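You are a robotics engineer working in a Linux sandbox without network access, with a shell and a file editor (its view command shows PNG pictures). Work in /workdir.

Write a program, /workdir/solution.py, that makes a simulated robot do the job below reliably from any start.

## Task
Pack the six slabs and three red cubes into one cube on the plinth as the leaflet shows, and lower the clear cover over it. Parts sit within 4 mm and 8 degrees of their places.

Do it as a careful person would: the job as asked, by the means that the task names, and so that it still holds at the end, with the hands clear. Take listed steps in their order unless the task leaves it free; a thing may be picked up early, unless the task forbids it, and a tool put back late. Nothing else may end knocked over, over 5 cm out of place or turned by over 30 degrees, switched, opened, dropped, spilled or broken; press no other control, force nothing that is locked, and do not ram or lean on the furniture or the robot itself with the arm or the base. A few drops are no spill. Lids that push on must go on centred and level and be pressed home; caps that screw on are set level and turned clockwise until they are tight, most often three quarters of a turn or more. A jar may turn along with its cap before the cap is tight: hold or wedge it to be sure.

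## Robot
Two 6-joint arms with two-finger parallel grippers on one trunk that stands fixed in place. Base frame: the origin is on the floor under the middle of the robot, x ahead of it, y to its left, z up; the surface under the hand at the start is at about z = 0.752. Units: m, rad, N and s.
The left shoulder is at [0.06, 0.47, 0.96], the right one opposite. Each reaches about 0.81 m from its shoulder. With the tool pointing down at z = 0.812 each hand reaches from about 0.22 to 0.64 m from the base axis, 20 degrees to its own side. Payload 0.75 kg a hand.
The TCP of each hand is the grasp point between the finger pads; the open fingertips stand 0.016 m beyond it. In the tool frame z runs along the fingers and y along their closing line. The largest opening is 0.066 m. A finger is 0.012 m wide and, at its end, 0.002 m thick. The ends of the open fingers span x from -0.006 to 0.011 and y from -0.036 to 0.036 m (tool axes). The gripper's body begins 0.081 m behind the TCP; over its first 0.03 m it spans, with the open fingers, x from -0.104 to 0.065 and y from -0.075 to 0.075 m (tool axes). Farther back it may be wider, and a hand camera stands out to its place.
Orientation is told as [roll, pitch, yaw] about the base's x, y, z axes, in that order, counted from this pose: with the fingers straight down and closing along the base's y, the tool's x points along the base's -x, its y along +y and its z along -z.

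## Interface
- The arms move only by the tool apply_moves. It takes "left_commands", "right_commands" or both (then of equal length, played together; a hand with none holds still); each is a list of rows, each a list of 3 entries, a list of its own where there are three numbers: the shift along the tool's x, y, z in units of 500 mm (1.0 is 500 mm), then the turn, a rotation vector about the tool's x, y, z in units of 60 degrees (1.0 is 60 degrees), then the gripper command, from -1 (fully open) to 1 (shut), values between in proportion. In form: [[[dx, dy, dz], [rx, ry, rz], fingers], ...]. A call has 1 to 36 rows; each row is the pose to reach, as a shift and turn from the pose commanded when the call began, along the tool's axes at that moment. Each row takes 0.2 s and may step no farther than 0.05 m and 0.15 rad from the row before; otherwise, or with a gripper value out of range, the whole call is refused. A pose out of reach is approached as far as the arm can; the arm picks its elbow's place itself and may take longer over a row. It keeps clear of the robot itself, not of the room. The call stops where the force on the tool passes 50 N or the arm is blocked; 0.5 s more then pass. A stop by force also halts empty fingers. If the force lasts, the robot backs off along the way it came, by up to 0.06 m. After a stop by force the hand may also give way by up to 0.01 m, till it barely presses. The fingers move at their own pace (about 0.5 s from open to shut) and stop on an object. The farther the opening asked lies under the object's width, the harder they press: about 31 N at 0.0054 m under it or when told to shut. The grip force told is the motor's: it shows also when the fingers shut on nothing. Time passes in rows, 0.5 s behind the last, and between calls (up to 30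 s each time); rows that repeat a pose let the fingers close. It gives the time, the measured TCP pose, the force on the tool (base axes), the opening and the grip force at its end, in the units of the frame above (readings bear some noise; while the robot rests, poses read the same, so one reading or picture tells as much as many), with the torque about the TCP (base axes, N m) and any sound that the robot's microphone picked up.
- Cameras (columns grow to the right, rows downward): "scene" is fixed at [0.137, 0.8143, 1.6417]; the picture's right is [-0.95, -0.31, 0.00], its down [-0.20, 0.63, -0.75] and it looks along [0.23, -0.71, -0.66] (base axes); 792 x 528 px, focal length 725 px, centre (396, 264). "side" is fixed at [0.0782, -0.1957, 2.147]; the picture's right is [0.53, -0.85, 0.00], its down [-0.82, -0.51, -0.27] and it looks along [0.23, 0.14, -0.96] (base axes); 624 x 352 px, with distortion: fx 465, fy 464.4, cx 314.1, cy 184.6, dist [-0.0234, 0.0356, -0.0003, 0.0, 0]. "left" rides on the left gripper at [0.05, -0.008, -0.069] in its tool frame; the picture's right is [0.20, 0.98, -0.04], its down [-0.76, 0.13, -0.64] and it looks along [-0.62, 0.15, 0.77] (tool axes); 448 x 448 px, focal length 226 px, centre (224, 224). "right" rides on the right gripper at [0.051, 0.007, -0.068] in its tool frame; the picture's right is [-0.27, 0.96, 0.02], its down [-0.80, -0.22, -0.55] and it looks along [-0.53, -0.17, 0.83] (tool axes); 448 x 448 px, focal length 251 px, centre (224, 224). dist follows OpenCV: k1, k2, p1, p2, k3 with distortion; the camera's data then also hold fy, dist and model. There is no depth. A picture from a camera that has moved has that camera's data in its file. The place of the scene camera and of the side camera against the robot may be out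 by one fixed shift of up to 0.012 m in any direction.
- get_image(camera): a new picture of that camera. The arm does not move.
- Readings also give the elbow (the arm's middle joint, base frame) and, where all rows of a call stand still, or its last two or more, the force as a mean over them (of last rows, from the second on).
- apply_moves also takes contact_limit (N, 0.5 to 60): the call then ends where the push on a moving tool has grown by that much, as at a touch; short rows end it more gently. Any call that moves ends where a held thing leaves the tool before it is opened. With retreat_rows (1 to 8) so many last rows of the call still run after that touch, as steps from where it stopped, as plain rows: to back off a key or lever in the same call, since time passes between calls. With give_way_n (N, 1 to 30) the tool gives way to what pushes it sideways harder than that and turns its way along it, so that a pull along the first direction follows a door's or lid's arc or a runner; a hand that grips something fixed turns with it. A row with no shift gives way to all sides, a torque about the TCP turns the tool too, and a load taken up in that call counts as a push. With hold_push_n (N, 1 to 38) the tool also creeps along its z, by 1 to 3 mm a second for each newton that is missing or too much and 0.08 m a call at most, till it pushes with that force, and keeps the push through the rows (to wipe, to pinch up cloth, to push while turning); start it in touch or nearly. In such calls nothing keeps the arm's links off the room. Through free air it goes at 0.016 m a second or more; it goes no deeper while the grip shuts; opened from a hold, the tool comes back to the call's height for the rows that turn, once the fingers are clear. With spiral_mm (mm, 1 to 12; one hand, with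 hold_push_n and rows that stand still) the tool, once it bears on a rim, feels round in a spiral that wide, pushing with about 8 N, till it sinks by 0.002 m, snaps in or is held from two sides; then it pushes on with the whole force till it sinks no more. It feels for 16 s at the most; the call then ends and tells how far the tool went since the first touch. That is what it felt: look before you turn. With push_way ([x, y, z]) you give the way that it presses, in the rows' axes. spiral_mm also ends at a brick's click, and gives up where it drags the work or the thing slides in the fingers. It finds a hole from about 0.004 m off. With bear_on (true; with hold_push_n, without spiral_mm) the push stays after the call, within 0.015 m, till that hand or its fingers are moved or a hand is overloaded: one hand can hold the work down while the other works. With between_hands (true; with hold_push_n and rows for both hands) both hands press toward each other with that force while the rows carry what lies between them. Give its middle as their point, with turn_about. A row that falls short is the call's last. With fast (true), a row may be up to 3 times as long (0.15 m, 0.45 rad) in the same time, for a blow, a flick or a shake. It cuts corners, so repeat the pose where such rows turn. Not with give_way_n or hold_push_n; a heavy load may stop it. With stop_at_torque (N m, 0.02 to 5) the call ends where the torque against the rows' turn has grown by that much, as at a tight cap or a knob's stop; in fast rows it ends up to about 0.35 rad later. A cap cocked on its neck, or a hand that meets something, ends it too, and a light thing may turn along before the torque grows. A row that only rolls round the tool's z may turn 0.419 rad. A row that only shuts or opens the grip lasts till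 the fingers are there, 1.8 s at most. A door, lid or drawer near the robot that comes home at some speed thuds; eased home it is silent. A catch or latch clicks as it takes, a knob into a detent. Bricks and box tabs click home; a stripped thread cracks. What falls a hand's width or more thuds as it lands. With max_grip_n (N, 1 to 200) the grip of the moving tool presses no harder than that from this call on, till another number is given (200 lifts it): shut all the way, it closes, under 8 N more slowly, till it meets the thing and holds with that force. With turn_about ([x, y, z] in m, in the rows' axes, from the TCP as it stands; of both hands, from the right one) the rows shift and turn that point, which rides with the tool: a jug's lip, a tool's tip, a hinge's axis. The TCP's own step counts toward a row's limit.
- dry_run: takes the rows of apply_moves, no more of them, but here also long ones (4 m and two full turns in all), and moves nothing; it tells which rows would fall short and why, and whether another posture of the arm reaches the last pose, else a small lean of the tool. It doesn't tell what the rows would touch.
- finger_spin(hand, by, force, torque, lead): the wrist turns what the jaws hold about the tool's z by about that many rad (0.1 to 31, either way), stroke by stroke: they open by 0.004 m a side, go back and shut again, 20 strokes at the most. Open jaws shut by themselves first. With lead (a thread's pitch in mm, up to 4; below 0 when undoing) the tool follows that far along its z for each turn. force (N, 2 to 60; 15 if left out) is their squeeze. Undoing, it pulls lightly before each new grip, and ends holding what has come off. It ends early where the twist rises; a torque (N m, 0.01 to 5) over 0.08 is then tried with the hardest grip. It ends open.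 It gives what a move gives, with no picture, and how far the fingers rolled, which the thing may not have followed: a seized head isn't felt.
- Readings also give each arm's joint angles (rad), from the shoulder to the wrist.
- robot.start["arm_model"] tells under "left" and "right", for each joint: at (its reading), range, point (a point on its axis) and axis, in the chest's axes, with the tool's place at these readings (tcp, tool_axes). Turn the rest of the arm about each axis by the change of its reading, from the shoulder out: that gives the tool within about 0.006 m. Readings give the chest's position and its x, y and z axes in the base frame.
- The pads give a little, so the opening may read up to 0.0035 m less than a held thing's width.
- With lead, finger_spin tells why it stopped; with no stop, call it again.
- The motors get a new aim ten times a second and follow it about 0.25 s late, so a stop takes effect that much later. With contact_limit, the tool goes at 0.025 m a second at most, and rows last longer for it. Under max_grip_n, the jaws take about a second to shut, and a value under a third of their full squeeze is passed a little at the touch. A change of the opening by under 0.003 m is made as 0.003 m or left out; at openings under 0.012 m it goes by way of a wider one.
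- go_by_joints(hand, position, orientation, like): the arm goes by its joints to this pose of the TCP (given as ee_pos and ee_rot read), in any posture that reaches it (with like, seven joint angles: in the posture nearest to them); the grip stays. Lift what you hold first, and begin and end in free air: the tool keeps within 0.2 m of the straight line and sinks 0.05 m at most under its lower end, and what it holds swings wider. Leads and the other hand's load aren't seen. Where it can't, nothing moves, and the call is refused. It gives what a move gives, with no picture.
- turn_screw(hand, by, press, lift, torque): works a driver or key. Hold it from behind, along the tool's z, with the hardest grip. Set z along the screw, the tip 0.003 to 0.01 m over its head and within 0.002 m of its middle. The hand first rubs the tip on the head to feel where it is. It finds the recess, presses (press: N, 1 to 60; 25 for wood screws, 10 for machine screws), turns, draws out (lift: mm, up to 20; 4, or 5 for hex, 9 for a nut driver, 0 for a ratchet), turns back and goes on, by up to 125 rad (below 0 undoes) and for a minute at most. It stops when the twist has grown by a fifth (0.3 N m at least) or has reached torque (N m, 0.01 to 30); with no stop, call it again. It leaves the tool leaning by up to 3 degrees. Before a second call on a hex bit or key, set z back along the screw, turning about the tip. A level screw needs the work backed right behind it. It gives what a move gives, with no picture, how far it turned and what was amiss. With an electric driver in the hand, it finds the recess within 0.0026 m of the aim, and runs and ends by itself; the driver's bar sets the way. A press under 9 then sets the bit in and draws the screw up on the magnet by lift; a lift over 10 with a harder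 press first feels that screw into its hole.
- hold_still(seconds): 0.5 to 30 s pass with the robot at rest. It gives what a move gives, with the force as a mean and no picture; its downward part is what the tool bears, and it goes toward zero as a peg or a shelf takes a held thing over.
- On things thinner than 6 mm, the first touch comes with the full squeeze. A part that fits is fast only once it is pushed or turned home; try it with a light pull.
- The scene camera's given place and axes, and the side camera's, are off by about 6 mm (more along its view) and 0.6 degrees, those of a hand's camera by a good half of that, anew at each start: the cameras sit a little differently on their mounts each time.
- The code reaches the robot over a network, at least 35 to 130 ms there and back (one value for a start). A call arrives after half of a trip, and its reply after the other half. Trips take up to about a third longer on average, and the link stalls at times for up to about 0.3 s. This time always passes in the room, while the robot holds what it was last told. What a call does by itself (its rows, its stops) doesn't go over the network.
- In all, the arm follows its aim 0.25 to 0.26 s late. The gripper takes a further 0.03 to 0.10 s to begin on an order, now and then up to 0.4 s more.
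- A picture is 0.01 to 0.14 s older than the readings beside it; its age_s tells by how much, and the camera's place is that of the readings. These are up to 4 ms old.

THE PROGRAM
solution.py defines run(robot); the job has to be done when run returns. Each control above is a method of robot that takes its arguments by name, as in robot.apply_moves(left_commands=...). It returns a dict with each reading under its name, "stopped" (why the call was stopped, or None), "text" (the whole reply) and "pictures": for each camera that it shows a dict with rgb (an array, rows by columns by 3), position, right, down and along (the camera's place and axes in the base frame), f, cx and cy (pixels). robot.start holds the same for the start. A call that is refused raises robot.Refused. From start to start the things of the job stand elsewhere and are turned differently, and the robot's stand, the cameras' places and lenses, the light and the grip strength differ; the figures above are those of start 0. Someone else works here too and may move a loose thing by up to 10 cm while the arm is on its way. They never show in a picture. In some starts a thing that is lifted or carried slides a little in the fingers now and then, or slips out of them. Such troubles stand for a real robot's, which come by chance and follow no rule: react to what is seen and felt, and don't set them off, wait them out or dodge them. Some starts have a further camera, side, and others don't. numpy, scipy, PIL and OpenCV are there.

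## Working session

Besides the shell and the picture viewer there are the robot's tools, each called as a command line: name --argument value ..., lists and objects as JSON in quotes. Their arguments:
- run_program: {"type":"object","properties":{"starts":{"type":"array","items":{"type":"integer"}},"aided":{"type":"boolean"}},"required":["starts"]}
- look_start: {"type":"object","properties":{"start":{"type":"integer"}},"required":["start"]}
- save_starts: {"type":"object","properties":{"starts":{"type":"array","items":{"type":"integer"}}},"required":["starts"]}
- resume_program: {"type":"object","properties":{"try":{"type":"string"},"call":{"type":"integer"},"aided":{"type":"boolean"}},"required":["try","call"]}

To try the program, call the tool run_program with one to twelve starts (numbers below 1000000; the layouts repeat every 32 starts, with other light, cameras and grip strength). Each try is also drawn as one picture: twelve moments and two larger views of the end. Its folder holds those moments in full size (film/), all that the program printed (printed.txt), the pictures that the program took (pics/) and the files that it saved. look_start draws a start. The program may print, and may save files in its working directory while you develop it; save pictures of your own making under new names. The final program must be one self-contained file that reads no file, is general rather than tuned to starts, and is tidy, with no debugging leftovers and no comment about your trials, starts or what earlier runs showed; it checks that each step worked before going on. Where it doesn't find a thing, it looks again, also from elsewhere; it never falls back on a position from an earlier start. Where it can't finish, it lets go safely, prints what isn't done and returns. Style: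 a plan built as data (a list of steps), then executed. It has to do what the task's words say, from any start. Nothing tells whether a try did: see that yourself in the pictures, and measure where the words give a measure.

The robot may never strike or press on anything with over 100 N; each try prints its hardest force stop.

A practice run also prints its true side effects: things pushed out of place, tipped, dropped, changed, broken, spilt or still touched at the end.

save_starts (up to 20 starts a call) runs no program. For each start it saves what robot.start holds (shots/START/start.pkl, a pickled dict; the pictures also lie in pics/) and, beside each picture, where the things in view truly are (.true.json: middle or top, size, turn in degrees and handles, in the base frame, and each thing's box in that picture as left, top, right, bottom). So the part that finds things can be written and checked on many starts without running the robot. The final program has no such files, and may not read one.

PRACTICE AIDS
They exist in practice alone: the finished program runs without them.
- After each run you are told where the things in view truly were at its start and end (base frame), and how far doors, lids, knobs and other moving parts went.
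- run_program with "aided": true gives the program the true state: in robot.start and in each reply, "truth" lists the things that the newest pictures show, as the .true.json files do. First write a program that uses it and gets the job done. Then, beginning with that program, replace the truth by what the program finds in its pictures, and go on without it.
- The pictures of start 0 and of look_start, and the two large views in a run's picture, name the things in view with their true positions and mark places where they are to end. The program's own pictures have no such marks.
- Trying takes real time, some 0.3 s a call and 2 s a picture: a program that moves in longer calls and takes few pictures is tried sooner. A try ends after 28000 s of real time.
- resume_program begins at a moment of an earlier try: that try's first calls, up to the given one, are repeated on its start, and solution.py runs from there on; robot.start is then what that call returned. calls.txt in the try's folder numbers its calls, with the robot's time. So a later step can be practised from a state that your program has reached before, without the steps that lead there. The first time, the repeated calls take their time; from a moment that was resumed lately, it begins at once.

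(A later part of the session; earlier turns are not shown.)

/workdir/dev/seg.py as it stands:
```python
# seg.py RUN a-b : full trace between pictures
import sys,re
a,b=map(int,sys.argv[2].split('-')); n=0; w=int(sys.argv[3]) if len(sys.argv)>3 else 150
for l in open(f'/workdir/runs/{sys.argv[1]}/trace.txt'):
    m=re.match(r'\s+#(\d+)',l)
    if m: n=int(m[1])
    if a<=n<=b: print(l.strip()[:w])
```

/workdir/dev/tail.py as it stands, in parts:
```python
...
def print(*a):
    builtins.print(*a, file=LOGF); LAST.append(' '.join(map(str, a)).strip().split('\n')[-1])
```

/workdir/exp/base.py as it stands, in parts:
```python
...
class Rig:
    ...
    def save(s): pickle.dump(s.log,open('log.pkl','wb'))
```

```bash
cd /workdir && cat src/e_worker.py
```

```text
# ---------------------------------------------------------------------------------- handling

# "hold" is the tool's pose in the body's frame, "seat" the body's pose where it is to go.
Grip = namedtuple("Grip", "arm body hold width opening seat")
LEANS = np.array([0, 10, -10, 18, -18, 25, -25, 32, -32, 38, -38, 45, -45]) * DEG
GAPS = [(7 * MM, 0), (4.5 * MM, 1), (2.5 * MM, 4)]  # beside the open fingers, with prices; the last on the plinth only
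SAG = 3.5 * MM  # so far the hand may hang below its aim, as a rule
# An offset from a seat, how far beside it the held body may be, and how far below it (all in mm).
Waypoint = namedtuple("Waypoint", "x y z tolerance sag", defaults=(SAG / MM,))


def resting(body):
    """A body's pose, set level if it nearly is."""
    place = body.place()
    tilt = np.cross(place[:3, 2], Z)
    return moved(place, turn=tilt) if norm(tilt) < 5 * DEG else place


def holds(body, depth):
    """Ways to take a body from above: the tool's pose in its frame, the width taken, a price."""
    half, scale = body.half(), body.size.value[0]
    for yaw in np.arange(0, 360, 15 if body.kind == "cover" else 90) * DEG:
        along, across, _ = rotation(yaw * Z).T
        if body.kind == "cover":
            spots, width = [body.shape.patch[0] * scale], 2 * KNOB_RADIUS * scale
        elif body.kind == "plinth":
            width = (PLINTH_HALF - RECESS_HALF) * scale
            spots = [half * Z + sign * across * (half[0] - width / 2) for sign in (-1, 1)]
        else:
            spots, width = [half * Z], 2 * abs(across) @ half
        offsets = {"cover": (0,), "plinth": (0, -18, 18)}.get(body.kind, (0, -4, 4))
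        for spot, offset, lean in itertools.product(spots, offsets, LEANS):
            axes = rotation(yaw * Z) @ rotation(lean * Y) @ FINGERS_DOWN
            rise = PAD_HALF * (np.cos(lean) + abs(np.sin(lean))) - depth
            pad = axes @ (PAD_MIDDLE, 0, FINGERTIP - PAD_HALF)
            knob = unit(body.shape.solids[0, 0]) @ axes
            if body.kind != "cover" or abs(knob[1]) < 0.1 and knob[2] < -0.15:
                yield pose(spot + offset * MM * along + rise * Z - pad, axes), width, 0.15 * bool(offset)


def pushes(body, ahead, height):
    """Ways to push a body along one of its axes: the tool's pose in its frame and a price.

    The fingers lean away so that their tips touch. Only a low body may be met at its upper edge.
    """
    half = body.half()
    for side, lean in itertools.product((-1, 1), np.arange(-15, 45, 5) * DEG):
        overhang = np.tan(np.arctan(FLARE[side]) - lean)
        if overhang < -0.04 or height > half[2]:
            gap = max(0, overhang) * (2 * half[2] - height)
            spot = (height - half[2]) * Z - ahead * (abs(ahead) @ half + gap)
            axes = rotation(heading_of(ahead) * Z) @ rotation(-lean * Y) @ FINGERS_DOWN * (-side, -side, 1)
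            tip = axes @ (PAD_MIDDLE + side * PAD_HALF, 0, FINGERTIP)
            yield pose(spot - tip, axes), 4 * max(0, overhang + 0.09)


class Worker:
    """Looks at things, takes them and sets them down."""

    def __init__(self, robot):
        self.robot, self.belief = robot, Belief()
        self.arms = [Arm(robot, self.belief, side) for side in ("left", "right")]
        self.scene = Scene(self.belief)
        self.table = self.scene.table
        self.arm = self.view = self.held = self.width = None
        self.failed, self.seen, self.sighted = [], {}, set()

    def floor(self):
        return self.table.place()[2, 3]

    def picture(self):
        return self.robot.get_image(camera=self.arm.side)["pictures"][self.arm.side]

    def look(self, sought=None):
        """Takes a picture with the working hand and returns the bodies seen in it."""
        self.scene.sought = sought
        picture = self.picture()
        self.arm.follow(camera_pose(picture) @ inverse(self.arm.bracket), self.arm.linkage.angles)
        trace("picture", self, picture)
        self.view = View(picture, self.arm)
        self.seen = self.scene.track(self.view)
        self.sighted.update(self.seen)
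        trace("looked", self, picture)
        return self.seen

    def use(self, arm):
        """Changes the working hand; the other one waits at its side."""
        if self.arm not in (None, arm):
            self.travel(self.arm.rest)
        self.arm = arm
        if arm:
            arm.settle()

    def travel(self, goal):
        """Goes up, across at a height that clears everything, and down to a pose."""
        arm, start = self.arm, self.arm.tool.place()
        hull = arm.hull(arm.opening)
        if self.held:
            hull = np.vstack([hull, carry(self.held.value, grid(*[np.linspace(-1, 1, 5)] * 3) * self.held.half())])
        ends = [(end, carry(end, hull)[:, 2].min()) for end in (start, goal)]
        for height in self.floor() + np.arange(65, 200, 10) * MM:
            up, over = (arm.drawn_in(moved(end, max(0, height - bottom) * Z)) for end, bottom in ends)
            raised = arm.line(up, arm.linkage.angles, np.inf)[-1]
            way = [arm.linkage.forward(angles + arm.linkage.value)[0] for angles in arm.line(over, raised, 15 * MM)]
            if self.scene.clearance(np.vstack([carry(tool, hull) for tool in way]), [self.held]) > 14 * MM:
                break
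        arm.move(up, over, goal)

    def look_at(self, point, distance, heading, sought=None):
        """Looks at a point from above, over the fingers. "heading" counts from the arm's own direction."""
        arm = self.arm
        outward = unit((point - arm.shoulder) * (X + Y))
        for farther, lean in itertools.product((0, 0.03, 0.07), np.arange(0, 55, 6) * DEG):
            sight = carry(arm.bracket, unit(np.array([0, -0.5, 1])) * (distance + farther))
            axes = (rotation(np.cross(outward, Z) * lean)
                    @ rotation((np.arctan2(outward[1], outward[0]) + heading * arm.sign) * Z) @ FINGERS_DOWN)
            goal = pose(point - axes @ sight, axes)
            if arm.reaches(goal) and self.scene.clearance(carry(goal, arm.hull(WIDEST))) > 12 * MM:
                self.travel(goal)
                if arm.grip > -1:
                    arm.set_opening(WIDEST)
                return self.look(sought)
        return []

    def nearer_arm(self, point):
        return min(self.arms, key=lambda arm: norm(point - arm.shoulder) - 0.12 * (arm is self.arm))

    def inspect(self, body, times=2, middle=None):
        """Looks at a body, or at a point near it, from several sides; tells if it was seen so often."""
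        distance = 0.145 + norm(body.half()) if middle is None else 0.19
        middle = body.place()[:3, 3] if middle is None else middle
        self.use(self.nearer_arm(middle))
        turned = heading_of(-self.arm.tool.place()[:3, 0]) - heading_of(middle - self.arm.shoulder)
        heading = np.clip((turned * self.arm.sign + np.pi) % (2 * np.pi) - np.pi, -2.4, 2.4)
        for turn in np.array([0, 70, 140, 210]) * DEG:
            times -= body in self.look_at(middle, distance, heading - np.copysign(turn, heading))
            if not times or body.missed > 2:
                break
        return not times

    def search(self, kind):
        """Looks round till all things of a kind were seen from several sides; tells if they were."""
        bodies = [body for body in self.scene.bodies if body.kind == kind]
        outlooks = [(spot, heading) for heading in (40, -50, 120)
                    for spot in grid((0.3, 0.44, 0.58), np.linspace(-0.34, 0.34, 5), (self.floor(),))]
        for count in range(60):
            for body in bodies:
                if body.known and (body.missed or len(body.seen_from) < 3):
                    self.inspect(body)
                    body.known, body.missed = body.missed < 2 and len(body.seen_from) >= 2, 0
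            lost = [body.place()[:3, 3] for body in bodies if not body.known]
            if not lost:
                return True
            last = np.r_[np.clip(lost[0][:2], (0.27, -0.4), (0.64, 0.4)), self.floor()]
            outlooks.sort(key=lambda outlook: norm(outlook[0] - last) + 0.2 * (outlook[1] == 120))
            spot, heading = outlooks.pop(0) if count % 4 > 1 else (last, (20 + 70 * count + 130) % 260 - 130)
            self.use(self.nearer_arm(spot))
            self.look_at(spot + self.scene.random.uniform(-0.04, 0.04, 3) * (X + Y), 0.26, heading * DEG, kind)
        return False

    def find_all(self):
        """Goes through the kit twice, as the search for one thing may cast doubt on another."""
        for kind in [*KIT] * 2:
            if kind != "board" and not self.search(kind):
                raise Setback(f"a {kind} thing is not to be found")

    def choose(self, bodies, seats, parent, depth, drop=0):
        """The best grip that takes one of the bodies to one of its seats in a parent frame, or None."""
        options, floor = [], self.floor()
        for arm, body in itertools.product(self.arms, bodies):
            start = resting(body)
            ends = [(seat, price, parent.place() @ moved(seat, drop * Z)) for seat, price in seats(body)]
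            for hold, width, cost in holds(body, depth):
                tool = start @ hold
                if arm.stretch(tool) < 0.98:
                    cost += 15 * max(0, arm.stretch(tool) - 0.94) + 3 * (1 + tool[2, 2]) + self.reluctance(arm, tool)
                    for seat, price, place in ends:
                        end = place @ hold
                        if end[2, 2] < (-0.4 if body.kind == "cover" else -0.6) and arm.stretch(end) < 0.96:
                            price += cost + 6 * (1 + end[2, 2]) + 25 * max(0, arm.stretch(end) - 0.92)
                            options.append((price, Grip(arm, body, hold, width, None, seat), tool, end))
        least, best = np.inf, None
        for cost, grip, tool, end in sorted(options, key=lambda option: option[0]):
            if cost > least:
                break
            last_room = self.room(grip.arm, end, grip.width + 6 * MM, [grip.body])
            if last_room < 0.5 * MM:
                continue
            overlap = max(0, 1 * MM - self.room(grip.arm, end, grip.width - 8 * MM, [grip.body]))
            cost += 3 * MM / min(last_room, 4 * MM) - 3 / 4 + overlap / (3 * MM)
            for gap, price in GAPS if grip.body.parent is self.scene.plinth else GAPS[:-1]:
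                room = self.room(grip.arm, tool, grip.width + 2 * gap, [grip.body], (0, 0.015, 0.03, 0.06))
                price += cost + 4 * MM / np.clip(room, 1e-6, 6 * MM) - 4 / 6
                if room > 0.8 * MM and price < least and grip.arm.reaches(tool) and grip.arm.reaches(end):
                    least, best = price, grip._replace(opening=grip.width + 2 * gap)
                    trace("best", self, best, tool, end, price)
        trace("grip", best)
        return best

    def reluctance(self, arm, tool):
        """The price for changing hands, and for having failed lately at about this pose."""
        failures = sum(norm(twist(tool, other) * (60, 60, 60, 3, 3, 3)) < 1 for other in self.failed)
        return 0.3 * (arm is not self.arm) + 2 * failures

    def room(self, arm, tool, opening, ignored, backs=(0,)):
        """How far a hand at a pose, or drawn back from it, stays from the table and from other bodies."""
        hull = np.vstack([carry(tool, arm.hull(opening)) - back * tool[:3, 2] for back in backs])
        return min(self.scene.clearance(hull, ignored), hull[:, 2].min() - self.floor() - 2 * MM)

    def steer(self, goal, point, tolerance, work=(), sag=SAG):
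        """Looks and trims till a point of the tool is at its place or is held up; returns what is left to go.

        Of the bodies given as the work, one at least has to be seen meanwhile. If the work
        recedes before the hand, it is being pushed, and the hand does not follow it.
        """
        held_up, aside, aims = 0, 0, []
        for tries_left in range(5, -1, -1):
            if not any(self.look().keys() & work or not work for _ in range(3)):
                raise Setback("the work is not where it was")
            here = carry(self.arm.tool.place(), point)
            miss = carry(goal(), point) - here
            aims.append(carry(self.arm.linkage.forward(self.arm.linkage.angles)[0], point) + miss)
            receded = bool(work) and (aims[-1] - aims[0])[:2] @ unit(miss[:2]) > 2.5 * MM
            trace("steer", miss, twist(self.arm.tool.place(), goal())[3:], (aims[-1] - aims[0])[:2] @ unit(miss[:2]))
            before, aside = aside, norm(miss[:2])
            if aside > 15 * MM:
                raise Setback("the work has moved")
            there = np.hypot(aside, 0.6 * min(miss[2] + 0.5 * MM, 0)) < tolerance and -3.2 * MM < miss[2] < sag
            held_up = held_up + 1 if miss[2] < -3.2 * MM or aside > max(2.2 * MM, 0.8 * before) else 0
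            if there or receded or miss[2] < -8 * MM or held_up == 3 or not tries_left:
                return miss
            if aside > 8.5 * MM:
                self.arm.move(goal(), step=6 * MM)
            else:
                self.arm.trim(here, miss, sag)

    def take(self, grip, tolerance=2 * MM):
        """Comes down on a body, watching it, and shuts the fingers on it."""
        arm, body, tip = grip.arm, grip.body, FINGERTIP * Z
        planned = resting(body) @ grip.hold

        def goal(back):
            tool = resting(body) @ grip.hold
            if body.missed or not body.known or norm(twist(planned, tool) * (1, 1, 1, 0.05, 0.05, 0.05)) > 15 * MM:
                raise Setback(f"the {body.kind} thing is no longer where it was")
            return tool @ pose(-back * Z)

        self.use(arm)
        self.failed.append(planned)
        self.travel(goal(60 * MM))
        self.look()
        arm.set_opening(grip.opening)
        arm.move(goal(24 * MM), step=12 * MM)
        self.steer(lambda: goal(24 * MM), tip, 2 * MM, [body])
        arm.move(goal(0), step=8 * MM)
        miss = self.steer(lambda: goal(0), tip, tolerance)
        if miss[2] < -5 * MM:
            raise Setback("the fingers landed on something")
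        body.freedom = body.full_freedom
        if miss[2] < -1 * MM or body.kind in FLAT:
            arm.sink(-miss[2] + 3 * MM * (body.kind in FLAT))
        arm.set_opening(0)
        trace("gripped", grip, arm.opening)
        if not -6 * MM < arm.opening - grip.width < 3 * MM:
            arm.set_opening(grip.opening)
            raise Setback("the fingers did not get it square")
        self.held, self.width, self.failed = body, arm.opening, []
        body.attach(arm.tool)
        body.loosen(GRASP)

    def sits_well(self, first, second):
        """Carries the held body to two poses of the tool in free air, and sees how it sits in the fingers."""
        self.travel(first)
        self.look()
        view = self.view
        self.arm.move(second)
        self.look()
        return self.scene.fit_held([view, self.view], self.held) > 0.6

    def let_go(self, parent, gap=4 * MM):
        """Opens the fingers a little and draws them out."""
        arm, body = self.arm, self.held
        body.attach(parent)
        self.held = None
        arm.set_opening(arm.opening + 3.5 * MM)
        arm.set_opening(self.width + 2 * gap + 2 * MM)
        body.loosen(body.wander(1))
        arm.move(moved(arm.tool.place(), 30 * MM * Z), step=8 * MM)

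    def place(self, seat, parent, way):
        """Leads the held body to a seat by waypoints.

        Fine stretches are made by trimming alone. Tells if it got there without catching on anything.
        """
        arm, body = self.arm, self.held
        work = [] if parent is self.table else [parent] + self.scene.riders(parent)

        def goal(offset):
            return parent.place() @ moved(seat, np.array(offset) * MM) @ inverse(body.value)

        if not self.sits_well(*(goal(way[0][:3] + rise * Z) for rise in (28, 12))) and work:
            raise Setback(f"the {body.kind} thing sits askew in the fingers")
        for *offset, tolerance, sag in itertools.starmap(Waypoint, way):
            foot = carry(body.value, -(abs(seat[2, :3]) @ body.half()) * seat[2, :3])
            if tolerance >= 1:
                arm.move(goal(offset), step=7 * MM)
            for other in work:
                other.loosen(other.wander(1 if other is parent and other in self.seen else 0.3))
            if self.steer(lambda: goal(offset), foot, tolerance * MM, work, sag * MM)[2] < -3.5 * MM:
                return False
        return True

    def free_seats(self, body, form, count=1):
        """Poses in which a body stands as this shape does, on so many free spots to either side, with prices."""
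        spots = grid((0.25, 0.28, 0.31, 0.34), np.r_[-0.3:-0.11:0.03, 0.12:0.31:0.03], (0,))
        rooms = self.scene.clearance(carry(self.table.place(), spots)[:, None] + np.outer((0.005, 0.04), Z), [body])
        prices = (0.08 / np.clip(rooms - norm(form.half[:2]), 1e-3, 0.08)) ** 2 + abs(spots[:, 1]) - 3 * spots[:, 0]
        best = np.ravel([np.where(spots[:, 1] * sign > 0, prices, np.inf).argsort()[:count] for sign in (-1, 1)])
        return [(pose(spots[index] + form.half * body.size.value * Z, rotation(yaw * Z) @ turn), prices[index])
                for index in best for yaw in np.array([0, 45, 90, 135]) * DEG for turn in body.fitting_turns(form)]

    def set_down(self, seat):
        self.place(seat, self.table, [(0, 0, 14, 5), (0, 0, 0, 5)])
        self.arm.sink(3 * MM)
        self.let_go(self.table)

    def grip_to_table(self, body, seats):
        return self.choose([body], lambda _: seats, self.table, 13 * MM)

    def can_right(self, body, seat):
        """Whether a fallen body could be turned the usual way up from a seat on the table."""
        value, body.value = body.value, inverse(body.ground()) @ self.table.place() @ seat
        grip = self.grip_to_table(body, self.free_seats(body, FORMS[body.kind][0]))
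        body.value = value
        return bool(grip)

    def set_aside(self, body):
        """Puts a body on a free spot of the table; tells if there was a way to.

        A fallen body is turned the usual way up, or else brought to where that can be done.
        """
        form = FORMS[body.kind][0]
        grip = self.grip_to_table(body, self.free_seats(body, form))
        if not grip and body.shape is not form:
            form = body.shape
            seats = [(seat, price) for seat, price in self.free_seats(body, form) if self.can_right(body, seat)]
            grip = self.grip_to_table(body, seats)
        if grip:
            self.take(grip)
            self.set_down(body.upright(form, grip.seat))
            self.inspect(body)
        return bool(grip)

    def free_hand(self):
        """Sets down what the hand still holds, or notes that it has lost it."""
        def price(option):
            tool = self.table.place() @ option[0] @ inverse(body.value)
            cramped = self.room(arm, tool, self.width, [body]) < 0
            return option[1] + 100 * cramped + 1000 * (not arm.reaches(tool, 0.45))

        arm, body = self.arm, self.held
        arm.set_opening(0)
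        body.seen_from = []
        if arm.opening < self.width - 4 * MM:
            body.attach(self.table)
            self.held = None
        elif self.scene.footing(body) < 8 * MM:
            self.let_go(self.table)
        else:
            self.set_down(min(self.free_seats(body, body.shape, 8), key=price)[0])

    def shove(self, body, goal, height, load):
        """Pushes a body to a pose with both fingertips, so high up on a side; tells if there was a way to.

        The load is what slides: the body itself or the one that bears it.
        """
        start = pose(body.place()[:3, 3], goal[:3, :3])
        shift, riders, options = (goal - start)[:3, 3] * (X + Y), self.scene.riders(load), []
        ahead = np.round(unit(shift) @ goal[:3, :3])
        opening = min(2 * abs(np.cross(ahead, Z)) @ body.half() - 14 * MM, 48 * MM)
        for arm, (hold, cost) in itertools.product(self.arms, pushes(body, ahead, height)):
            behind = moved(hold, -10 * MM * ahead)
            ready, touch, end, back = start @ behind, start @ hold, goal @ hold, goal @ behind
            if arm.reaches(ready, 0.4) and arm.reaches(end, 0.4):
                room = min(self.room(arm, ready, opening, []), self.room(arm, touch, opening, [body] + riders),
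                           self.room(arm, end, opening, [load] + riders),
                           self.scene.clearance(carry(touch, arm.bulk())) - 7 * MM)
                if room > 2 * MM:
                    cost += 0.01 / min(room, 0.01) + end[2, 2] + self.reluctance(arm, ready)
                    options.append((cost, arm, ready, end, back))
        if not options:
            return False
        arm, ready, end, back = min(options, key=lambda option: option[0])[1:]
        trace("shove", arm.side, body.kind, shift * 1e3, twist(body.place(), goal)[5] / DEG, height, ready[:3, 2] * 100)
        self.use(arm)
        self.travel(moved(ready, 60 * MM * Z))
        arm.set_opening(opening)
        arm.move(ready, step=10 * MM)
        if norm(self.steer(lambda: ready, FINGERTIP * Z, 2 * MM)) > 5 * MM:
            self.failed.append(ready)
            raise Setback("the hand did not get behind it")
        try:
            arm.move(end, step=2.5 * MM)
        finally:
            pushed = max(0, norm(shift) - (end - arm.tool.place())[:3, 3] @ unit(shift))
            load.correct(np.r_[pushed * unit(shift) @ load.ground()[:3, :3], 0, 0, 0])
            load.loosen(load.wander(1 + pushed / 0.02))
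        arm.move(back, step=8 * MM)
        arm.move(moved(back, 30 * MM * Z), step=8 * MM)
        return True
```

```bash
cd /workdir && OPENBLAS_NUM_THREADS=1 python3 - <<'E'
from PIL import Image, ImageDraw
import glob,re
runs={}
for r in sorted(glob.glob('runs/0[23]*_start*')):
    n=int(r.split('start')[1])
    f=sorted(glob.glob(r+'/pics/*_left.png'))
    if len(f)>20: runs.setdefault(n%32,{})[n]=r
print({k:sorted(v) for k,v in sorted(runs.items())})
r=runs[0][352]
print(sorted(glob.glob(r+'/pics/*.png'))[:20], len(glob.glob(r+'/pics/*.png')))
E
```

```text
{0: [352], 1: [353], 3: [355], 6: [358], 8: [360], 11: [331, 363], 13: [365], 17: [369], 20: [372]}
['runs/031_start352/pics/000_left.png', 'runs/031_start352/pics/000_right.png', 'runs/031_start352/pics/000_scene.png', 'runs/031_start352/pics/000_side.png', 'runs/031_start352/pics/007_left.png', 'runs/031_start352/pics/010_left.png', 'runs/031_start352/pics/014_left.png', 'runs/031_start352/pics/017_left.png', 'runs/031_start352/pics/021_left.png', 'runs/031_start352/pics/024_left.png', 'runs/031_start352/pics/027_left.png', 'runs/031_start352/pics/031_left.png', 'runs/031_start352/pics/034_left.png', 'runs/031_start352/pics/036_left.png', 'runs/031_start352/pics/039_left.png', 'runs/031_start352/pics/046_right.png', 'runs/031_start352/pics/049_right.png', 'runs/031_start352/pics/053_right.png', 'runs/031_start352/pics/056_right.png', 'runs/031_start352/pics/060_right.png'] 225
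```

```bash
cd /workdir && OPENBLAS_NUM_THREADS=1 python3 - <<'E'
from PIL import Image, ImageDraw
import glob,re
rs=sorted(glob.glob('runs/031_start*'))[1:]
W=Image.new('RGB',(3*600,3*450))
for i,r in enumerate(rs):
    f=sorted(glob.glob(r+'/pics/*_left.png'))[5]
    im=Image.open(f).convert('RGB').rotate(180).crop((0,80,448,416)).resize((600,450),Image.LANCZOS)
    ImageDraw.Draw(im).text((3,3),r[-3:],fill='yellow')
    W.paste(im,(600*(i%3),450*(i//3)))
W.save('tmp/a.png')
E
ls shots | head -30
```

```text
0
1
10
11
12
13
14
15
2
3
4
5
6
7
8
9
```

View /workdir/tmp/a.png

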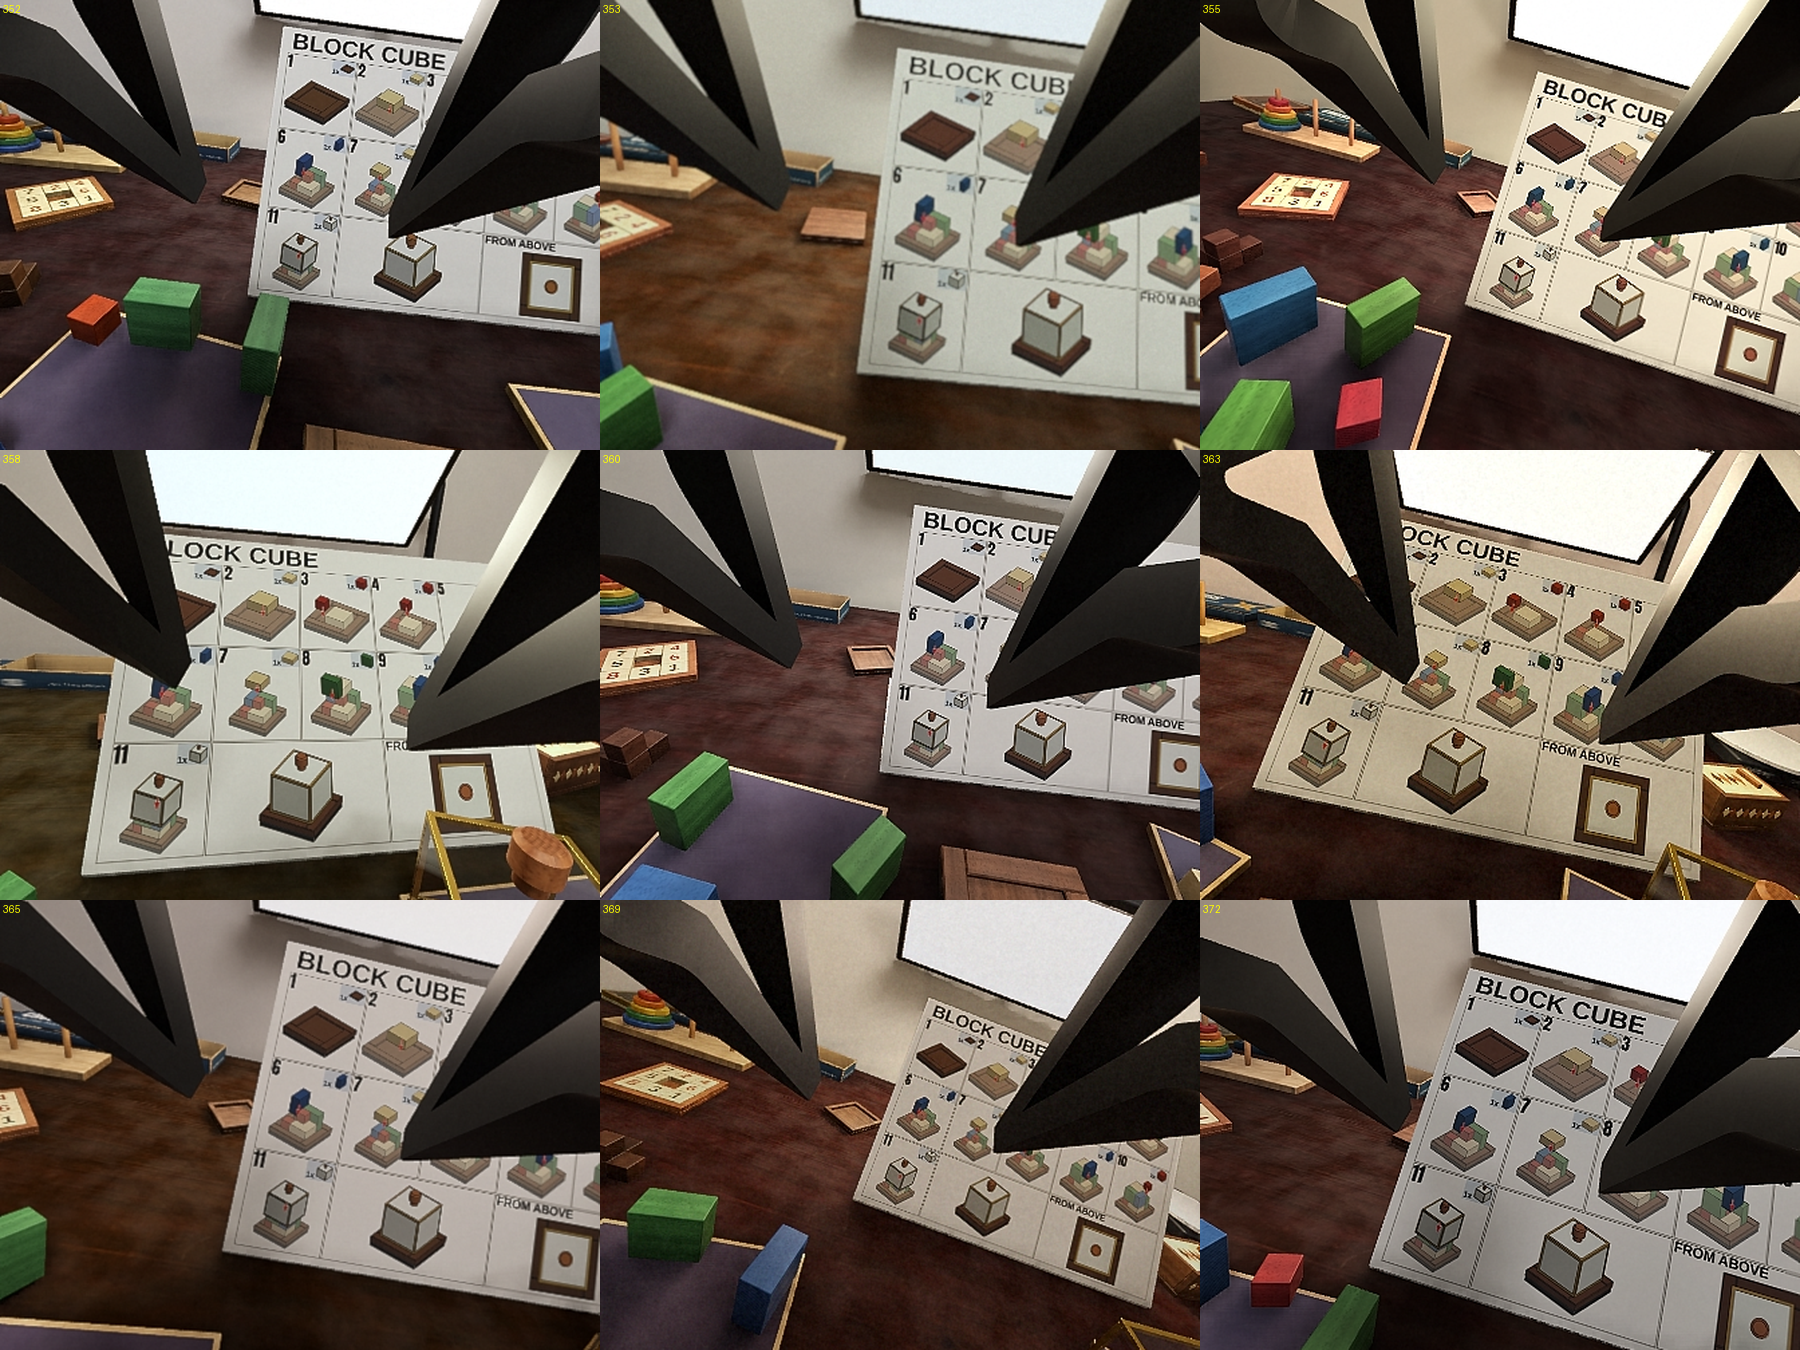

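```bash
cd /workdir && grep -n 'rec\(1\.[5-9]\|[2-9]\)' runs/031_*/trace.txt | cut -c1-170; OPENBLAS_NUM_THREADS=1 python3 dev/seg.py 031_start353 166-193 150 | grep -v '^   #' | head -60
```

```text
runs/031_start353/trace.txt:87:      miss [1.5 -0.2 0.4] [0.2 0.2 0.8] rec2.7 held [4.1 -0.3 11.2] [-0.7 -0.0]
runs/031_start353/trace.txt:145:      miss [-0.4 -1.2 0.4] [0.1 0.2 0.2] rec1.8 held [4.2 -0.6 21.2] [0.6 0.4]
runs/031_start353/trace.txt:181:      miss [0.7 -0.5 1.4] [0.4 0.1 -0.1] rec1.5 held [2.7 -0.4 22.6] [9.0 -0.3]
runs/031_start358/trace.txt:153:      miss [0.9 -0.8 0.9] [0.1 0.4 0.0] rec2.3 held [3.8 -0.5 23.4] [-0.0 -0.1]
runs/031_start365/trace.txt:193:      miss [1.5 0.4 -0.6] [-0.5 0.2 -0.4] rec1.6 held [3.9 -0.4 20.8] [0.1 -0.1]
#166 c487 r k13 co6/7 bo3/7
miss [0.0 1.2 -0.4] [0.3 0.2 -0.1] rec0.0
gripped [22.8 21.8]
#167 c493 r k13 bl10/8 gr6/9 pl2/9 cr4/9 re10/9 bo2/9 bo1/9
#168 c495 r k13 bl10/9 gr5/9 pl2/9 cr4/9 re10/9 bo1/9 bo1/9
hold cover 0.86>0.86 [ 0.2 -0.3 -0.1  0.1  0.6 -0.1]
#169 c497 r k13 bl6/8 gr5/9 pl0/9 cr4/9 re7/8 bo1/9 bo0/9
miss [2.1 0.6 4.3] [0.4 -0.4 0.0] rec0.0 held [-4.0 -0.1 63.6] [9.7 -0.3]
#170 c499 r k13 bl10/8 gr4/9 pl0/9 cr4/9 re10/9 bo1/9 bo0/9
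miss [1.0 -0.1 2.9] [0.2 -0.3 0.2] rec-0.2 held [-4.0 -0.1 63.6] [9.7 -0.3]
#171 c501 r k13 bl10/9 gr3/8 cr4/9 re9/9 bo1/9 bo0/9
miss [-0.4 1.6 6.4] [0.5 -0.1 0.1] rec0.0 held [-4.0 -0.1 63.6] [9.7 -0.3]
#172 c503 r k13 bl10/9 gr3/9 cr4/9 re9/9 bo1/9 bo0/9
miss [-0.1 2.2 3.1] [0.4 -0.0 0.1] rec0.2 held [-4.0 -0.1 63.6] [9.7 -0.3]
#173 c504 r k13 bl10/9 gr3/9 cr4/9 re9/9 bo1/9 bo0/9
miss [-0.1 2.2 -0.9] [0.5 -0.0 0.1] rec0.0 held [-4.0 -0.1 63.6] [9.7 -0.3]
#174 c506 r k13 bl10/9 gr4/9 cr4/9 re9/9 bo1/9 bo0/9
miss [1.1 1.8 -1.3] [0.5 0.0 -0.1] rec-0.1 held [-4.0 -0.1 63.6] [9.7 -0.3]
#175 c508 r k13 bl10/9 gr4/5 pl0/7 cr4/9 re9/8 bo1/9 bo0/9 | bl10/9 pl0/7 cr4/9 re9/8 bo1/9 bo0/9
miss [-0.0 -1.6 -0.6] [-0.1 0.2 -0.3] rec0.4 held [-4.0 -0.1 63.6] [9.7 -0.3]
#176 c510 r k13 bl10/9 gr4/6 pl0/7 cr4/9 re9/8 bo1/9 bo0/9
miss [0.1 -1.2 -0.6] [0.0 0.1 -0.2] rec0.3 held [-4.0 -0.1 63.6] [9.7 -0.3]
#177 c512 r k13 bl10/9 gr4/8 pl0/6 cr4/9 re9/8 bo1/9 bo0/9
miss [0.3 -0.9 -0.2] [0.1 0.1 -0.2] rec0.5 held [-4.0 -0.1 63.6] [9.7 -0.3]
#178 c514 r k13 bl10/9 gr4/9 pl0/8 cr4/9 re9/9 bo1/9 bo0/9
miss [0.1 -0.2 -0.1] [0.2 0.1 0.0] rec0.4 held [-4.0 -0.1 63.6] [9.7 -0.3]
#179 c515 r k13 bl10/9 gr4/9 cr4/9 re9/9 bo1/9 bo0/9
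miss [0.1 -0.3 -4.1] [0.2 0.1 0.3] rec0.0 held [-4.0 -0.1 63.6] [9.7 -0.3]
#180 c517 r k13 bl10/9 gr4/9 cr4/9 re9/8 bo1/9 bo0/9
miss [0.1 -0.3 -4.1] [0.2 0.1 0.3] rec0.1 held [-4.0 -0.1 63.6] [9.7 -0.3]
#181 c519 r k13 bl10/9 gr3/9 cr4/9 re9/8 bo1/9 bo0/9
miss [-0.7 0.1 -4.2] [0.3 0.1 0.3] rec-0.0 held [-4.0 -0.1 63.6] [9.7 -0.3]
#182 c521 r k13 bl10/8 gr6/9 pl2/9 cr5/9 re10/9 bo1/9 bo1/9
#183 c523 r k13 bl8/8 gr5/9 pl2/9 cr4/9 re7/9 bo1/9 bo1/9
hold cover 0.86>0.86 [ 0. -0. -0. -0.  0.  0.]
#184 c525 r k13 bl10/9 gr4/9 pl0/8 cr4/9 re9/8 bo1/9 bo0/9
miss [-0.2 1.4 2.6] [0.5 -0.1 0.2] rec0.0 held [-4.0 -0.1 63.6] [9.7 -0.3]
#185 c527 r k13 bl10/9 gr4/9 cr4/9 re9/9 bo1/9
miss [1.1 0.9 5.6] [0.3 -0.4 0.1] rec0.0 held [-4.0 -0.1 63.6] [9.7 -0.3]
#186 c529 r k13 bl10/9 gr4/9 cr4/9 re9/9 bo1/9 bo0/9
miss [1.2 0.8 3.2] [0.0 -0.2 0.1] rec0.2 held [-4.0 -0.1 63.6] [9.7 -0.3]
#187 c530 r k13 bl10/9 gr4/8 cr4/9 re9/9 bo1/9 bo0/9
miss [1.2 0.8 -0.7] [0.1 -0.2 0.2] rec0.0 held [-4.0 -0.1 63.6] [9.7 -0.3]
#188 c532 r k13 bl10/9 gr4/8 cr4/9 re9/9 bo1/9 bo0/9
miss [0.9 1.0 -0.6] [0.1 -0.2 0.1] rec-0.0 held [-4.0 -0.1 63.6] [9.7 -0.3]
#189 c534 r k13 bl10/9 gr4/8 cr4/9 re9/9 bo1/9 bo0/9
miss [-0.2 0.2 -0.8] [-0.1 -0.1 0.2] rec-0.1 held [-4.0 -0.1 63.6] [9.7 -0.3]
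#190 c535 r k13 bl10/9 gr4/8 cr4/9 re9/9 bo1/9 bo0/9
miss [-0.2 0.2 -4.9] [-0.1 -0.1 0.3] rec0.0 held [-4.0 -0.1 63.6] [9.7 -0.3]
#191 c537 r k13 bl10/9 gr3/5 cr4/9 re9/9 bo1/9 bo0/9 | bl10/9 cr4/9 re9/9 bo1/9 bo0/9
miss [-2.1 -1.1 -5.2] [-0.3 0.2 0.3] rec-0.4 held [-4.0 -0.1 63.6] [9.7 -0.3]
#192 c539 r k13 bl10/9 gr3/9 cr4/9 re9/9 bo1/9 bo0/9
miss [-0.6 0.4 -5.1] [0.0 0.0 0.3] rec-0.2 held [-4.0 -0.1 63.6] [9.7 -0.3]
Setback in 'lower the cover over the cube': the cover caught on something
STEP lower the cover over the cube call 539 k 0.966
#193 c542 r k13 pl0/9 bo2/9
```

```bash
cd /workdir && grep -e '^STEP' -e shove runs/031_start365/trace.txt | cut -c1-120
```

```text
STEP find the things of the job call 0 k 1.000
STEP draw the plinth into reach call 288 k 0.978
STEP pack the cream part at cell (1, 0, 0) call 315 k 0.978
STEP pack the red part at cell (0, 0, 0) call 349 k 0.978
STEP pack the red part at cell (1, 1, 1) call 384 k 0.978
STEP pack the green part at cell (1, 2, 0) call 417 k 0.978
STEP pack the blue part at cell (0, 1, 0) call 456 k 0.977
STEP push the middle cube home call 490 k 0.977
   shove left red [-1.6 -0.2  0. ] -0.21393032727184064 0.015 [  -0.2    0.2 -100. ]
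STEP pack the cream part at cell (0, 1, 2) call 506 k 0.977
STEP pack the green part at cell (0, 0, 1) call 540 k 0.977
STEP pack the green part at cell (0, 0, 1) call 569 k 0.976
STEP pack the blue part at cell (2, 0, 1) call 603 k 0.976
STEP pack the red part at cell (2, 2, 2) call 647 k 0.976
STEP lower the cover over the cube call 686 k 0.976
STEP push the plinth back to where it stood call 734 k 0.976
   shove left cover [36.8  3.7 -0. ] 1.9849596273257037 0.024 [ 25.7   3.4 -96.6]
STEP push the plinth back to where it stood call 752 k 0.976
   shove left cover [60.6  7.2 -0. ] 0.8933348406850266 0.012 [ 41.9   5.8 -90.6]
STEP push the plinth back to where it stood call 769 k 0.976
   shove left cover [60.5  7.4  0. ] 0.6620131562350507 0.012 [ 41.9   5.7 -90.6]
STEP push the plinth back to where it stood call 787 k 0.976
   shove left cover [60.6  7.3  0. ] 0.7477333994060635 0.012 [ 41.9   5.7 -90.6]
STEP push the plinth back to where it stood call 805 k 0.976
   shove left cover [  4.7 -42.7   0. ] 1.388635168166764 0.012 [  6.  -41.8 -90.6]
STEP centre the cover call 826 k 0.976
```

```bash
cd /workdir && sed -n 1,135p runs/031_start365/trace.txt | cut -c1-170
```

```text
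STEP find the things of the job call 0 k 1.000
  calibrate left [57.9 58.3 58.8 89.6 89.9 89.9 89.9 89.9 89.9 89.9 89.9 89.9 89.9 89.9 90.1 90.1 90.1 90.3 90.4 90.4 90.4 90.5 91.0 92.4 92.5] [-1.9 1.1 4.3 -0.2 1.0 -4.
   #1 c20 l k5 F:blu10/96/5 | P1.0,0.09,7 | F:blu10/99/5 | P1.0,0.10,7 | F:blu10/99/4 | P1.0,0.08,8 | P1.0,0.09,9 | F:blu10/88/6 | P1.0,0.09,8 | F:blu10/83/3 | F:gre10/96
   #2 c22 l k6 bl4/9 gr8/9 gr10/9 re10/9 | F:red10/99/8 | P1.0,0.11,9 | F:red6/99/5 | F:red6/80/4
   #3 c25 l k6 bl2/9 bl10/9 gr10/9 | F:cre10/75/5 | F:cre10/83/5 | F:cre10/78/5 | F:cre10/76/5 | F:red10/82/6 | F:red10/99/6 | P1.0,0.11,1
   #4 c27 l k7 bl6/9 bl10/8 gr10/9 re5/9 re5/9 | F:red10/99/7 | P1.0,0.17,8 | F:boa5/85/4 | F:boa5/86/6
   #5 c29 l k8 bl10/9 bl10/9 gr5/9 gr10/9 re10/9 re10/9 re10/9 | F:boa8/99/8 | P0.7,1.73,0 | F:boa7/78/6
   #6 c31 l k9 bl10/9 bl3/9 gr3/9 gr8/9 re10/9 re10/9 re10/9 bo7/9 | F:pli8/95/8 | P0.7,1.22,0
  calibrate right [57.8 91.3 91.7 91.7 91.9 91.9 92.8 92.8 94.3 94.6 94.6 94.6 94.6 94.6 94.6 94.6 94.6 94.6 94.6 94.6 94.6 94.6 94.6 94.6 94.6] [-1.7 -0.8 -1.5 0.5 2.4 1
   #7 c50 r k10 pl6/9 re7/8 bo2/9 | F:cov9/95/14 | P1.0,0.29,9 | F:cre10/99/4 | P0.3,0.18,15
   #8 c52 r k10 gr10/9 pl6/9 co6/9 bo2/9
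   #9 c55 r k11 co6/8 | F:cre10/99/7 | P1.0,0.13,11 | P1.0,0.13,12 | F:cre10/95/7 | P0.2,0.12,13 | F:cre10/83/6
   #10 c57 r k11 co9/7 cr10/9
   #11 c59 r k11 pl10/9 co1/9 cr10/9 bo1/9
   #12 c61 r k11 bl9/9 bl2/9 pl9/9 cr6/9 re5/9 re10/9 re10/9 bo4/9
   #13 c64 r k11 pl2/8 co6/9 cr10/9
   #14 c67 r k11 co6/9 cr10/9
   #15 c70 r k11 co0/9 cr6/9 | F:cre8/99/7 | P0.3,0.37,11 | P0.3,0.37,10 | F:cre8/86/4
   #16 c73 r k12 gr7/9 pl6/8 co9/9 cr3/9 bo2/7 | F:cre10/99/7 | P1.0,0.13,11
   #17 c76 r k12 gr7/9 pl5/9 co8/8 cr6/9 cr10/9 bo1/8
   #18 c78 r k12 co1/8 cr4/9 cr10/9
   #19 c81 r k12 bl9/9 bl7/9 gr10/9 gr10/9 pl1/9 cr3/9 re10/9 re10/9 re10/9 bo6/9
   #20 c84 r k12 pl7/8 co9/8 cr10/9 cr8/9 re7/9 bo1/9
   #21 c87 r k12 gr10/9 pl6/8 cr8/9 re10/8 re10/9 bo3/9
   #22 c90 r k12 bl4/9 gr2/9 gr3/9 re8/9 re10/9 re6/9 bo2/9
   #23 c93 r k12 bl9/9 gr10/9 gr10/9 pl6/8 cr6/9 cr3/8 re10/8 re10/7 re10/8 bo5/9
   #24 c96 r k12 co9/8 cr10/9 cr8/9 re10/8 re4/8 bo2/9
   #25 c99 r k12 bl3/9 pl10/9 cr6/9 cr2/9 re5/9 re10/9 re7/8 bo1/9
   #26 c102 r k12 bl10/9 bl8/9 gr10/9 gr10/9 pl4/9 re10/8 re2/9 bo5/9
   #27 c105 r k12 gr8/9 pl9/8 re10/8 re10/8 bo3/9
   #28 c109 r k12 
   #29 c115 l k12 bl10/9 bl6/9 gr9/9 gr10/9 pl2/8 re10/9 re10/9 re10/9 bo6/9
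   #30 c118 l k12 bl10/9 bl7/9 gr10/9 pl2/9 cr10/8 cr7/9 re8/8 re10/9 re10/9 bo5/9
   #31 c121 l k12 bl10/9 bl3/9 gr10/9 gr10/9 pl2/9 re10/9 re10/9 re10/9 bo6/9
   #32 c125 l k12 
   #33 c130 r k12 pl4/9 co9/8 cr9/9
   #34 c133 r k12 bl10/9 bl10/9 pl2/9 cr10/9 re10/9 re8/8 bo4/9
   #35 c137 r k12 pl8/8 co9/8 cr10/9 cr8/9 re5/8 bo2/9
   #36 c141 r k12 re5/9 bo3/9
   #37 c145 r k12 pl0/9 co5/8 cr10/9 cr8/9 re10/9 re10/9 bo2/9
   #38 c149 l k12 bl10/9 bl10/9 gr10/9 gr6/9 pl2/8 re10/9 re6/9 re10/9 bo5/9
   #39 c152 l k12 bl10/9 bl10/9 pl1/9 re8/9 bo3/9
   #40 c156 l k12 cr3/8
   #41 c159 l k12 bl10/9 bl10/9 gr10/9 gr10/9 pl10/9 co9/7 cr10/9 cr8/9 re10/9 re6/9 bo7/9
   #42 c163 r k12 pl5/9 co9/8 cr10/9 cr7/9
   #43 c167 r k12 re3/9 bo2/9
   #44 c170 r k12 gr4/9 gr7/9 pl0/9 re10/9 re10/9 re5/9 bo4/9
   #45 c173 r k12 bl10/9 bl8/9 gr10/9 gr10/9 pl9/9 co4/9 re10/9 re10/9 re8/9 bo7/9
   #46 c176 r k12 pl4/8 co1/6 bo0/9
   #47 c180 r k12 re7/9 bo2/8
   #48 c183 r k12 bl6/9 bl10/9 pl5/8 re5/9 re10/9 re10/9 bo5/9
   #49 c186 r k12 gr10/9 gr2/9 pl4/9 bo3/9
   #50 c191 l k12 bl3/9 bl7/9 bo1/9
   #51 c195 l k12 pl2/9 cr7/9
   #52 c198 l k12 pl2/9 co5/8 cr10/9 cr8/9 re10/9 re10/9 re10/9 bo3/9
   #53 c201 l k12 bl8/8 bl10/9 gr8/9 pl10/8 co6/8 cr10/9 cr7/9 re10/9 re9/9 re10/9 bo6/9
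   #54 c205 r k12 cr3/7 cr4/9
   #55 c209 r k12 bl5/9 gr3/9 pl1/9 re8/7 re10/8 re5/8 bo2/9
   #56 c212 r k12 bl10/9 bl10/9 gr10/9 gr10/9 pl2/9 re10/7 re10/9 re10/9 bo6/9
   #57 c215 r k12 bl10/9 bl10/9 gr7/9 gr9/9 pl10/8 cr10/9 re10/7 re10/9 re7/7 bo6/7
   #58 c219 l k12 gr10/9 bo2/9
   #59 c223 l k12 pl4/7 co0/9
   #60 c226 l k12 bl10/9 bl3/9 pl10/9 co9/8 re8/9 re10/9 bo5/9
   #61 c229 l k12 gr5/9 gr10/9 co3/5 re7/9 bo2/9
   #62 c233 r k12 co8/9 cr5/9
   #63 c236 r k12 bl10/9 bl10/9 pl6/8 re6/8 re10/9 bo3/8
   #64 c239 r k12 gr6/9 pl10/9 cr2/9 cr3/9 re10/7 re7/8 bo2/9
   #65 c242 r k12 gr5/9 pl0/9 co8/9
   #66 c246 r k12 pl7/9 co4/7 cr10/9 cr9/9
   #67 c250 r k12 bl9/9 bl10/9 gr10/9 gr3/9 pl5/8 re10/9 re10/9 bo4/9
   #68 c253 r k12 pl10/8 co9/8 cr2/9 bo1/9
   #69 c257 l k12 bl10/9 bl6/9 re10/9 bo2/9
   #70 c261 r k12 
   #71 c264 r k12 bl10/9 bl10/9 gr10/9 gr10/9 re10/8 re10/7 re10/9 bo6/9
   #72 c267 r k12 pl4/8 co9/8 cr10/9 cr9/9 re10/8 re6/9 bo2/9
   #73 c271 l k12 bo1/9
   #74 c274 l k12 bl2/9 gr10/9 gr4/9 co1/6 bo3/9
   #75 c278 l k12 bl7/9 pl10/8 co9/8 cr2/9 re8/9 re10/9 bo2/9
   #76 c281 l k12 bl10/9 bl10/9 gr5/9 pl2/8 re3/9 re10/9 bo5/9
   #77 c285 r k12 co1/9 cr5/9 cr10/9
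   #78 c288 r k12 gr9/9 gr10/9 pl10/8 co7/8 cr8/9 cr10/9 re10/8 bo3/8
STEP draw the plinth into reach call 288 k 0.978
   #79 c291 r k12 gr10/9 gr7/9 pl9/9 co0/8 bo4/9
   #80 c293 r k12 gr2/9 pl9/9 co1/7 cr2/9 re3/7 bo2/9
  route [499.3 -53.1] [331.3 -29.1] [331.3 -29.1]
  grip right plinth [499.3 -53.1 753.6] lean 0 0 w [18.2 32.2] cost 0.0
   #81 c296 r k12 pl6/9 co2/7 cr10/9 cr8/9
   #82 c299 r k12 pl5/9 co2/1 cr7/9 cr8/9 | pl5/9 cr7/9 cr8/9
      miss [0.7 -1.1 -0.0] [-0.3 -0.2 0.1] rec0.0
   #83 c301 r k12 pl4/9 co2/0 cr7/9 cr7/9 | pl4/9 cr7/9 cr7/9
      miss [0.3 -0.2 -1.2] [0.0 0.2 0.0] rec0.0
  gripped [18.2 17.8]
   #84 c313 r k12 pl10/9 cr7/9 cr5/9
   #85 c315 r k12 pl9/9 co7/8 re8/8 re8/9 bo1/9
STEP pack the cream part at cell (1, 0, 0) call 315 k 0.978
  grip right cream [433.5 -232.8 763.7] lean 0 0 w [46.6 60.6] cost 0.0
   #86 c318 r k12 co4/8 cr10/9 cr10/9
   #87 c321 r k12 co3/7 cr10/9 cr7/9
      miss [-0.4 0.0 0.1] [-0.2 0.1 -0.2] rec0.0
   #88 c323 r k12 co6/4 cr9/9 cr4/9 | cr9/9 cr4/9
      miss [-0.7 -0.0 0.2] [-0.1 0.1 -0.2] rec0.0
  gripped [46.6 45.2]
   #89 c327 r k12 pl4/9 re2/9 bo1/9
   #90 c329 r k12 pl4/9 bo0/9
   hold cream 0.97>0.97 [-0.2 -1.  -0.4 -0.2 -0.1 -0.2]
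   #91 c331 r k12 pl5/9 bo0/8
      miss [-0.4 -0.6 1.0] [0.1 0.5 -0.3] rec0.0 held [4.1 -0.5 12.3] [0.4 0.1]
   #92 c333 r k12 pl5/9 bo0/7
      miss [-0.2 -1.0 -0.2] [-0.2 0.4 0.1] rec0.0 held [4.1 -0.5 12.3] [0.4 0.1]
   #93 c335 r k12 pl5/8
      miss [0.6 -0.2 -0.9] [0.1 -0.1 -0.1] rec0.0 held [4.1 -0.5 12.3] [0.4 0.1]
   #94 c337 r k12 pl5/7
      miss [1.2 -1.0 -0.8] [0.1 0.1 -0.1] rec0.0 held [4.1 -0.5 12.3] [0.4 0.1]
   #95 c345 r k12 pl7/9 cr10/9 re10/9 bo2/9
   #96 c347 r k12 bl3/9 gr5/9 pl8/9 cr10/7 re10/8 re4/7 re2/8 bo5/9
   #97 c349 r k12 bl10/9 gr9/9 gr10/9 pl7/9 co1/9 cr10/9 re10/9 re10/9 re5/9 bo4/9
  SEEN [327.6 -33.1] cr[0.6 -0.1 0.4] y0 t0
  TRUE [327.0 -35.0] cr[0.1 0.4 0.4] y0 t0
STEP pack the red part at cell (0, 0, 0) call 349 k 0.978
  grip right red [387.0 67.7 764.2] lean 18 -18 w [23.1 37.1] cost 0.7
   #98 c352 r k12 bl10/9 bl10/9 pl0/9 re10/9 re10/9 re10/9 bo6/9
   #99 c355 r k12 bl5/9 bl10/9 pl0/9 re10/9 re10/9 re8/9 bo3/9
      miss [0.2 1.2 0.7] [0.0 0.2 0.2] rec0.0
   #100 c357 r k12 bl5/9 bl10/9 pl0/9 re7/9 re9/9 re8/9 bo2/7
      miss [0.2 0.8 -0.3] [-0.0 0.1 0.0] rec0.0
  gripped [23.1 21.8]
   #101 c360 r k12 pl6/9 cr4/9 cr5/9 re6/9 bo1/9
   #102 c362 r k12 pl5/9 cr2/9 cr3/7 re5/9 bo1/9
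   hold red 1.00>1.00 [-0.2 -0.   0.1 -0.4 -0.1  0.2]
   #103 c364 r k12 pl5/9 cr2/6 re2/7 bo1/9
      miss [0.5 -0.5 -0.1] [-0.2 -0.2 0.1] rec0.0 held [5.3 -0.4 15.5] [-16.3 0.1]
   #104 c366 r k12 pl4/9 cr1/9 bo0/9
      miss [0.2 -0.4 -0.8] [-0.2 -0.1 0.1] rec0.0 held [5.3 -0.4 15.5] [-16.3 0.1]
   #105 c368 r k12 pl4/9 cr2/8 bo0/9
      miss [0.6 0.6 -1.9] [0.2 0.3 0.3] rec0.0 held [5.3 -0.4 15.5] [-16.3 0.1]
```

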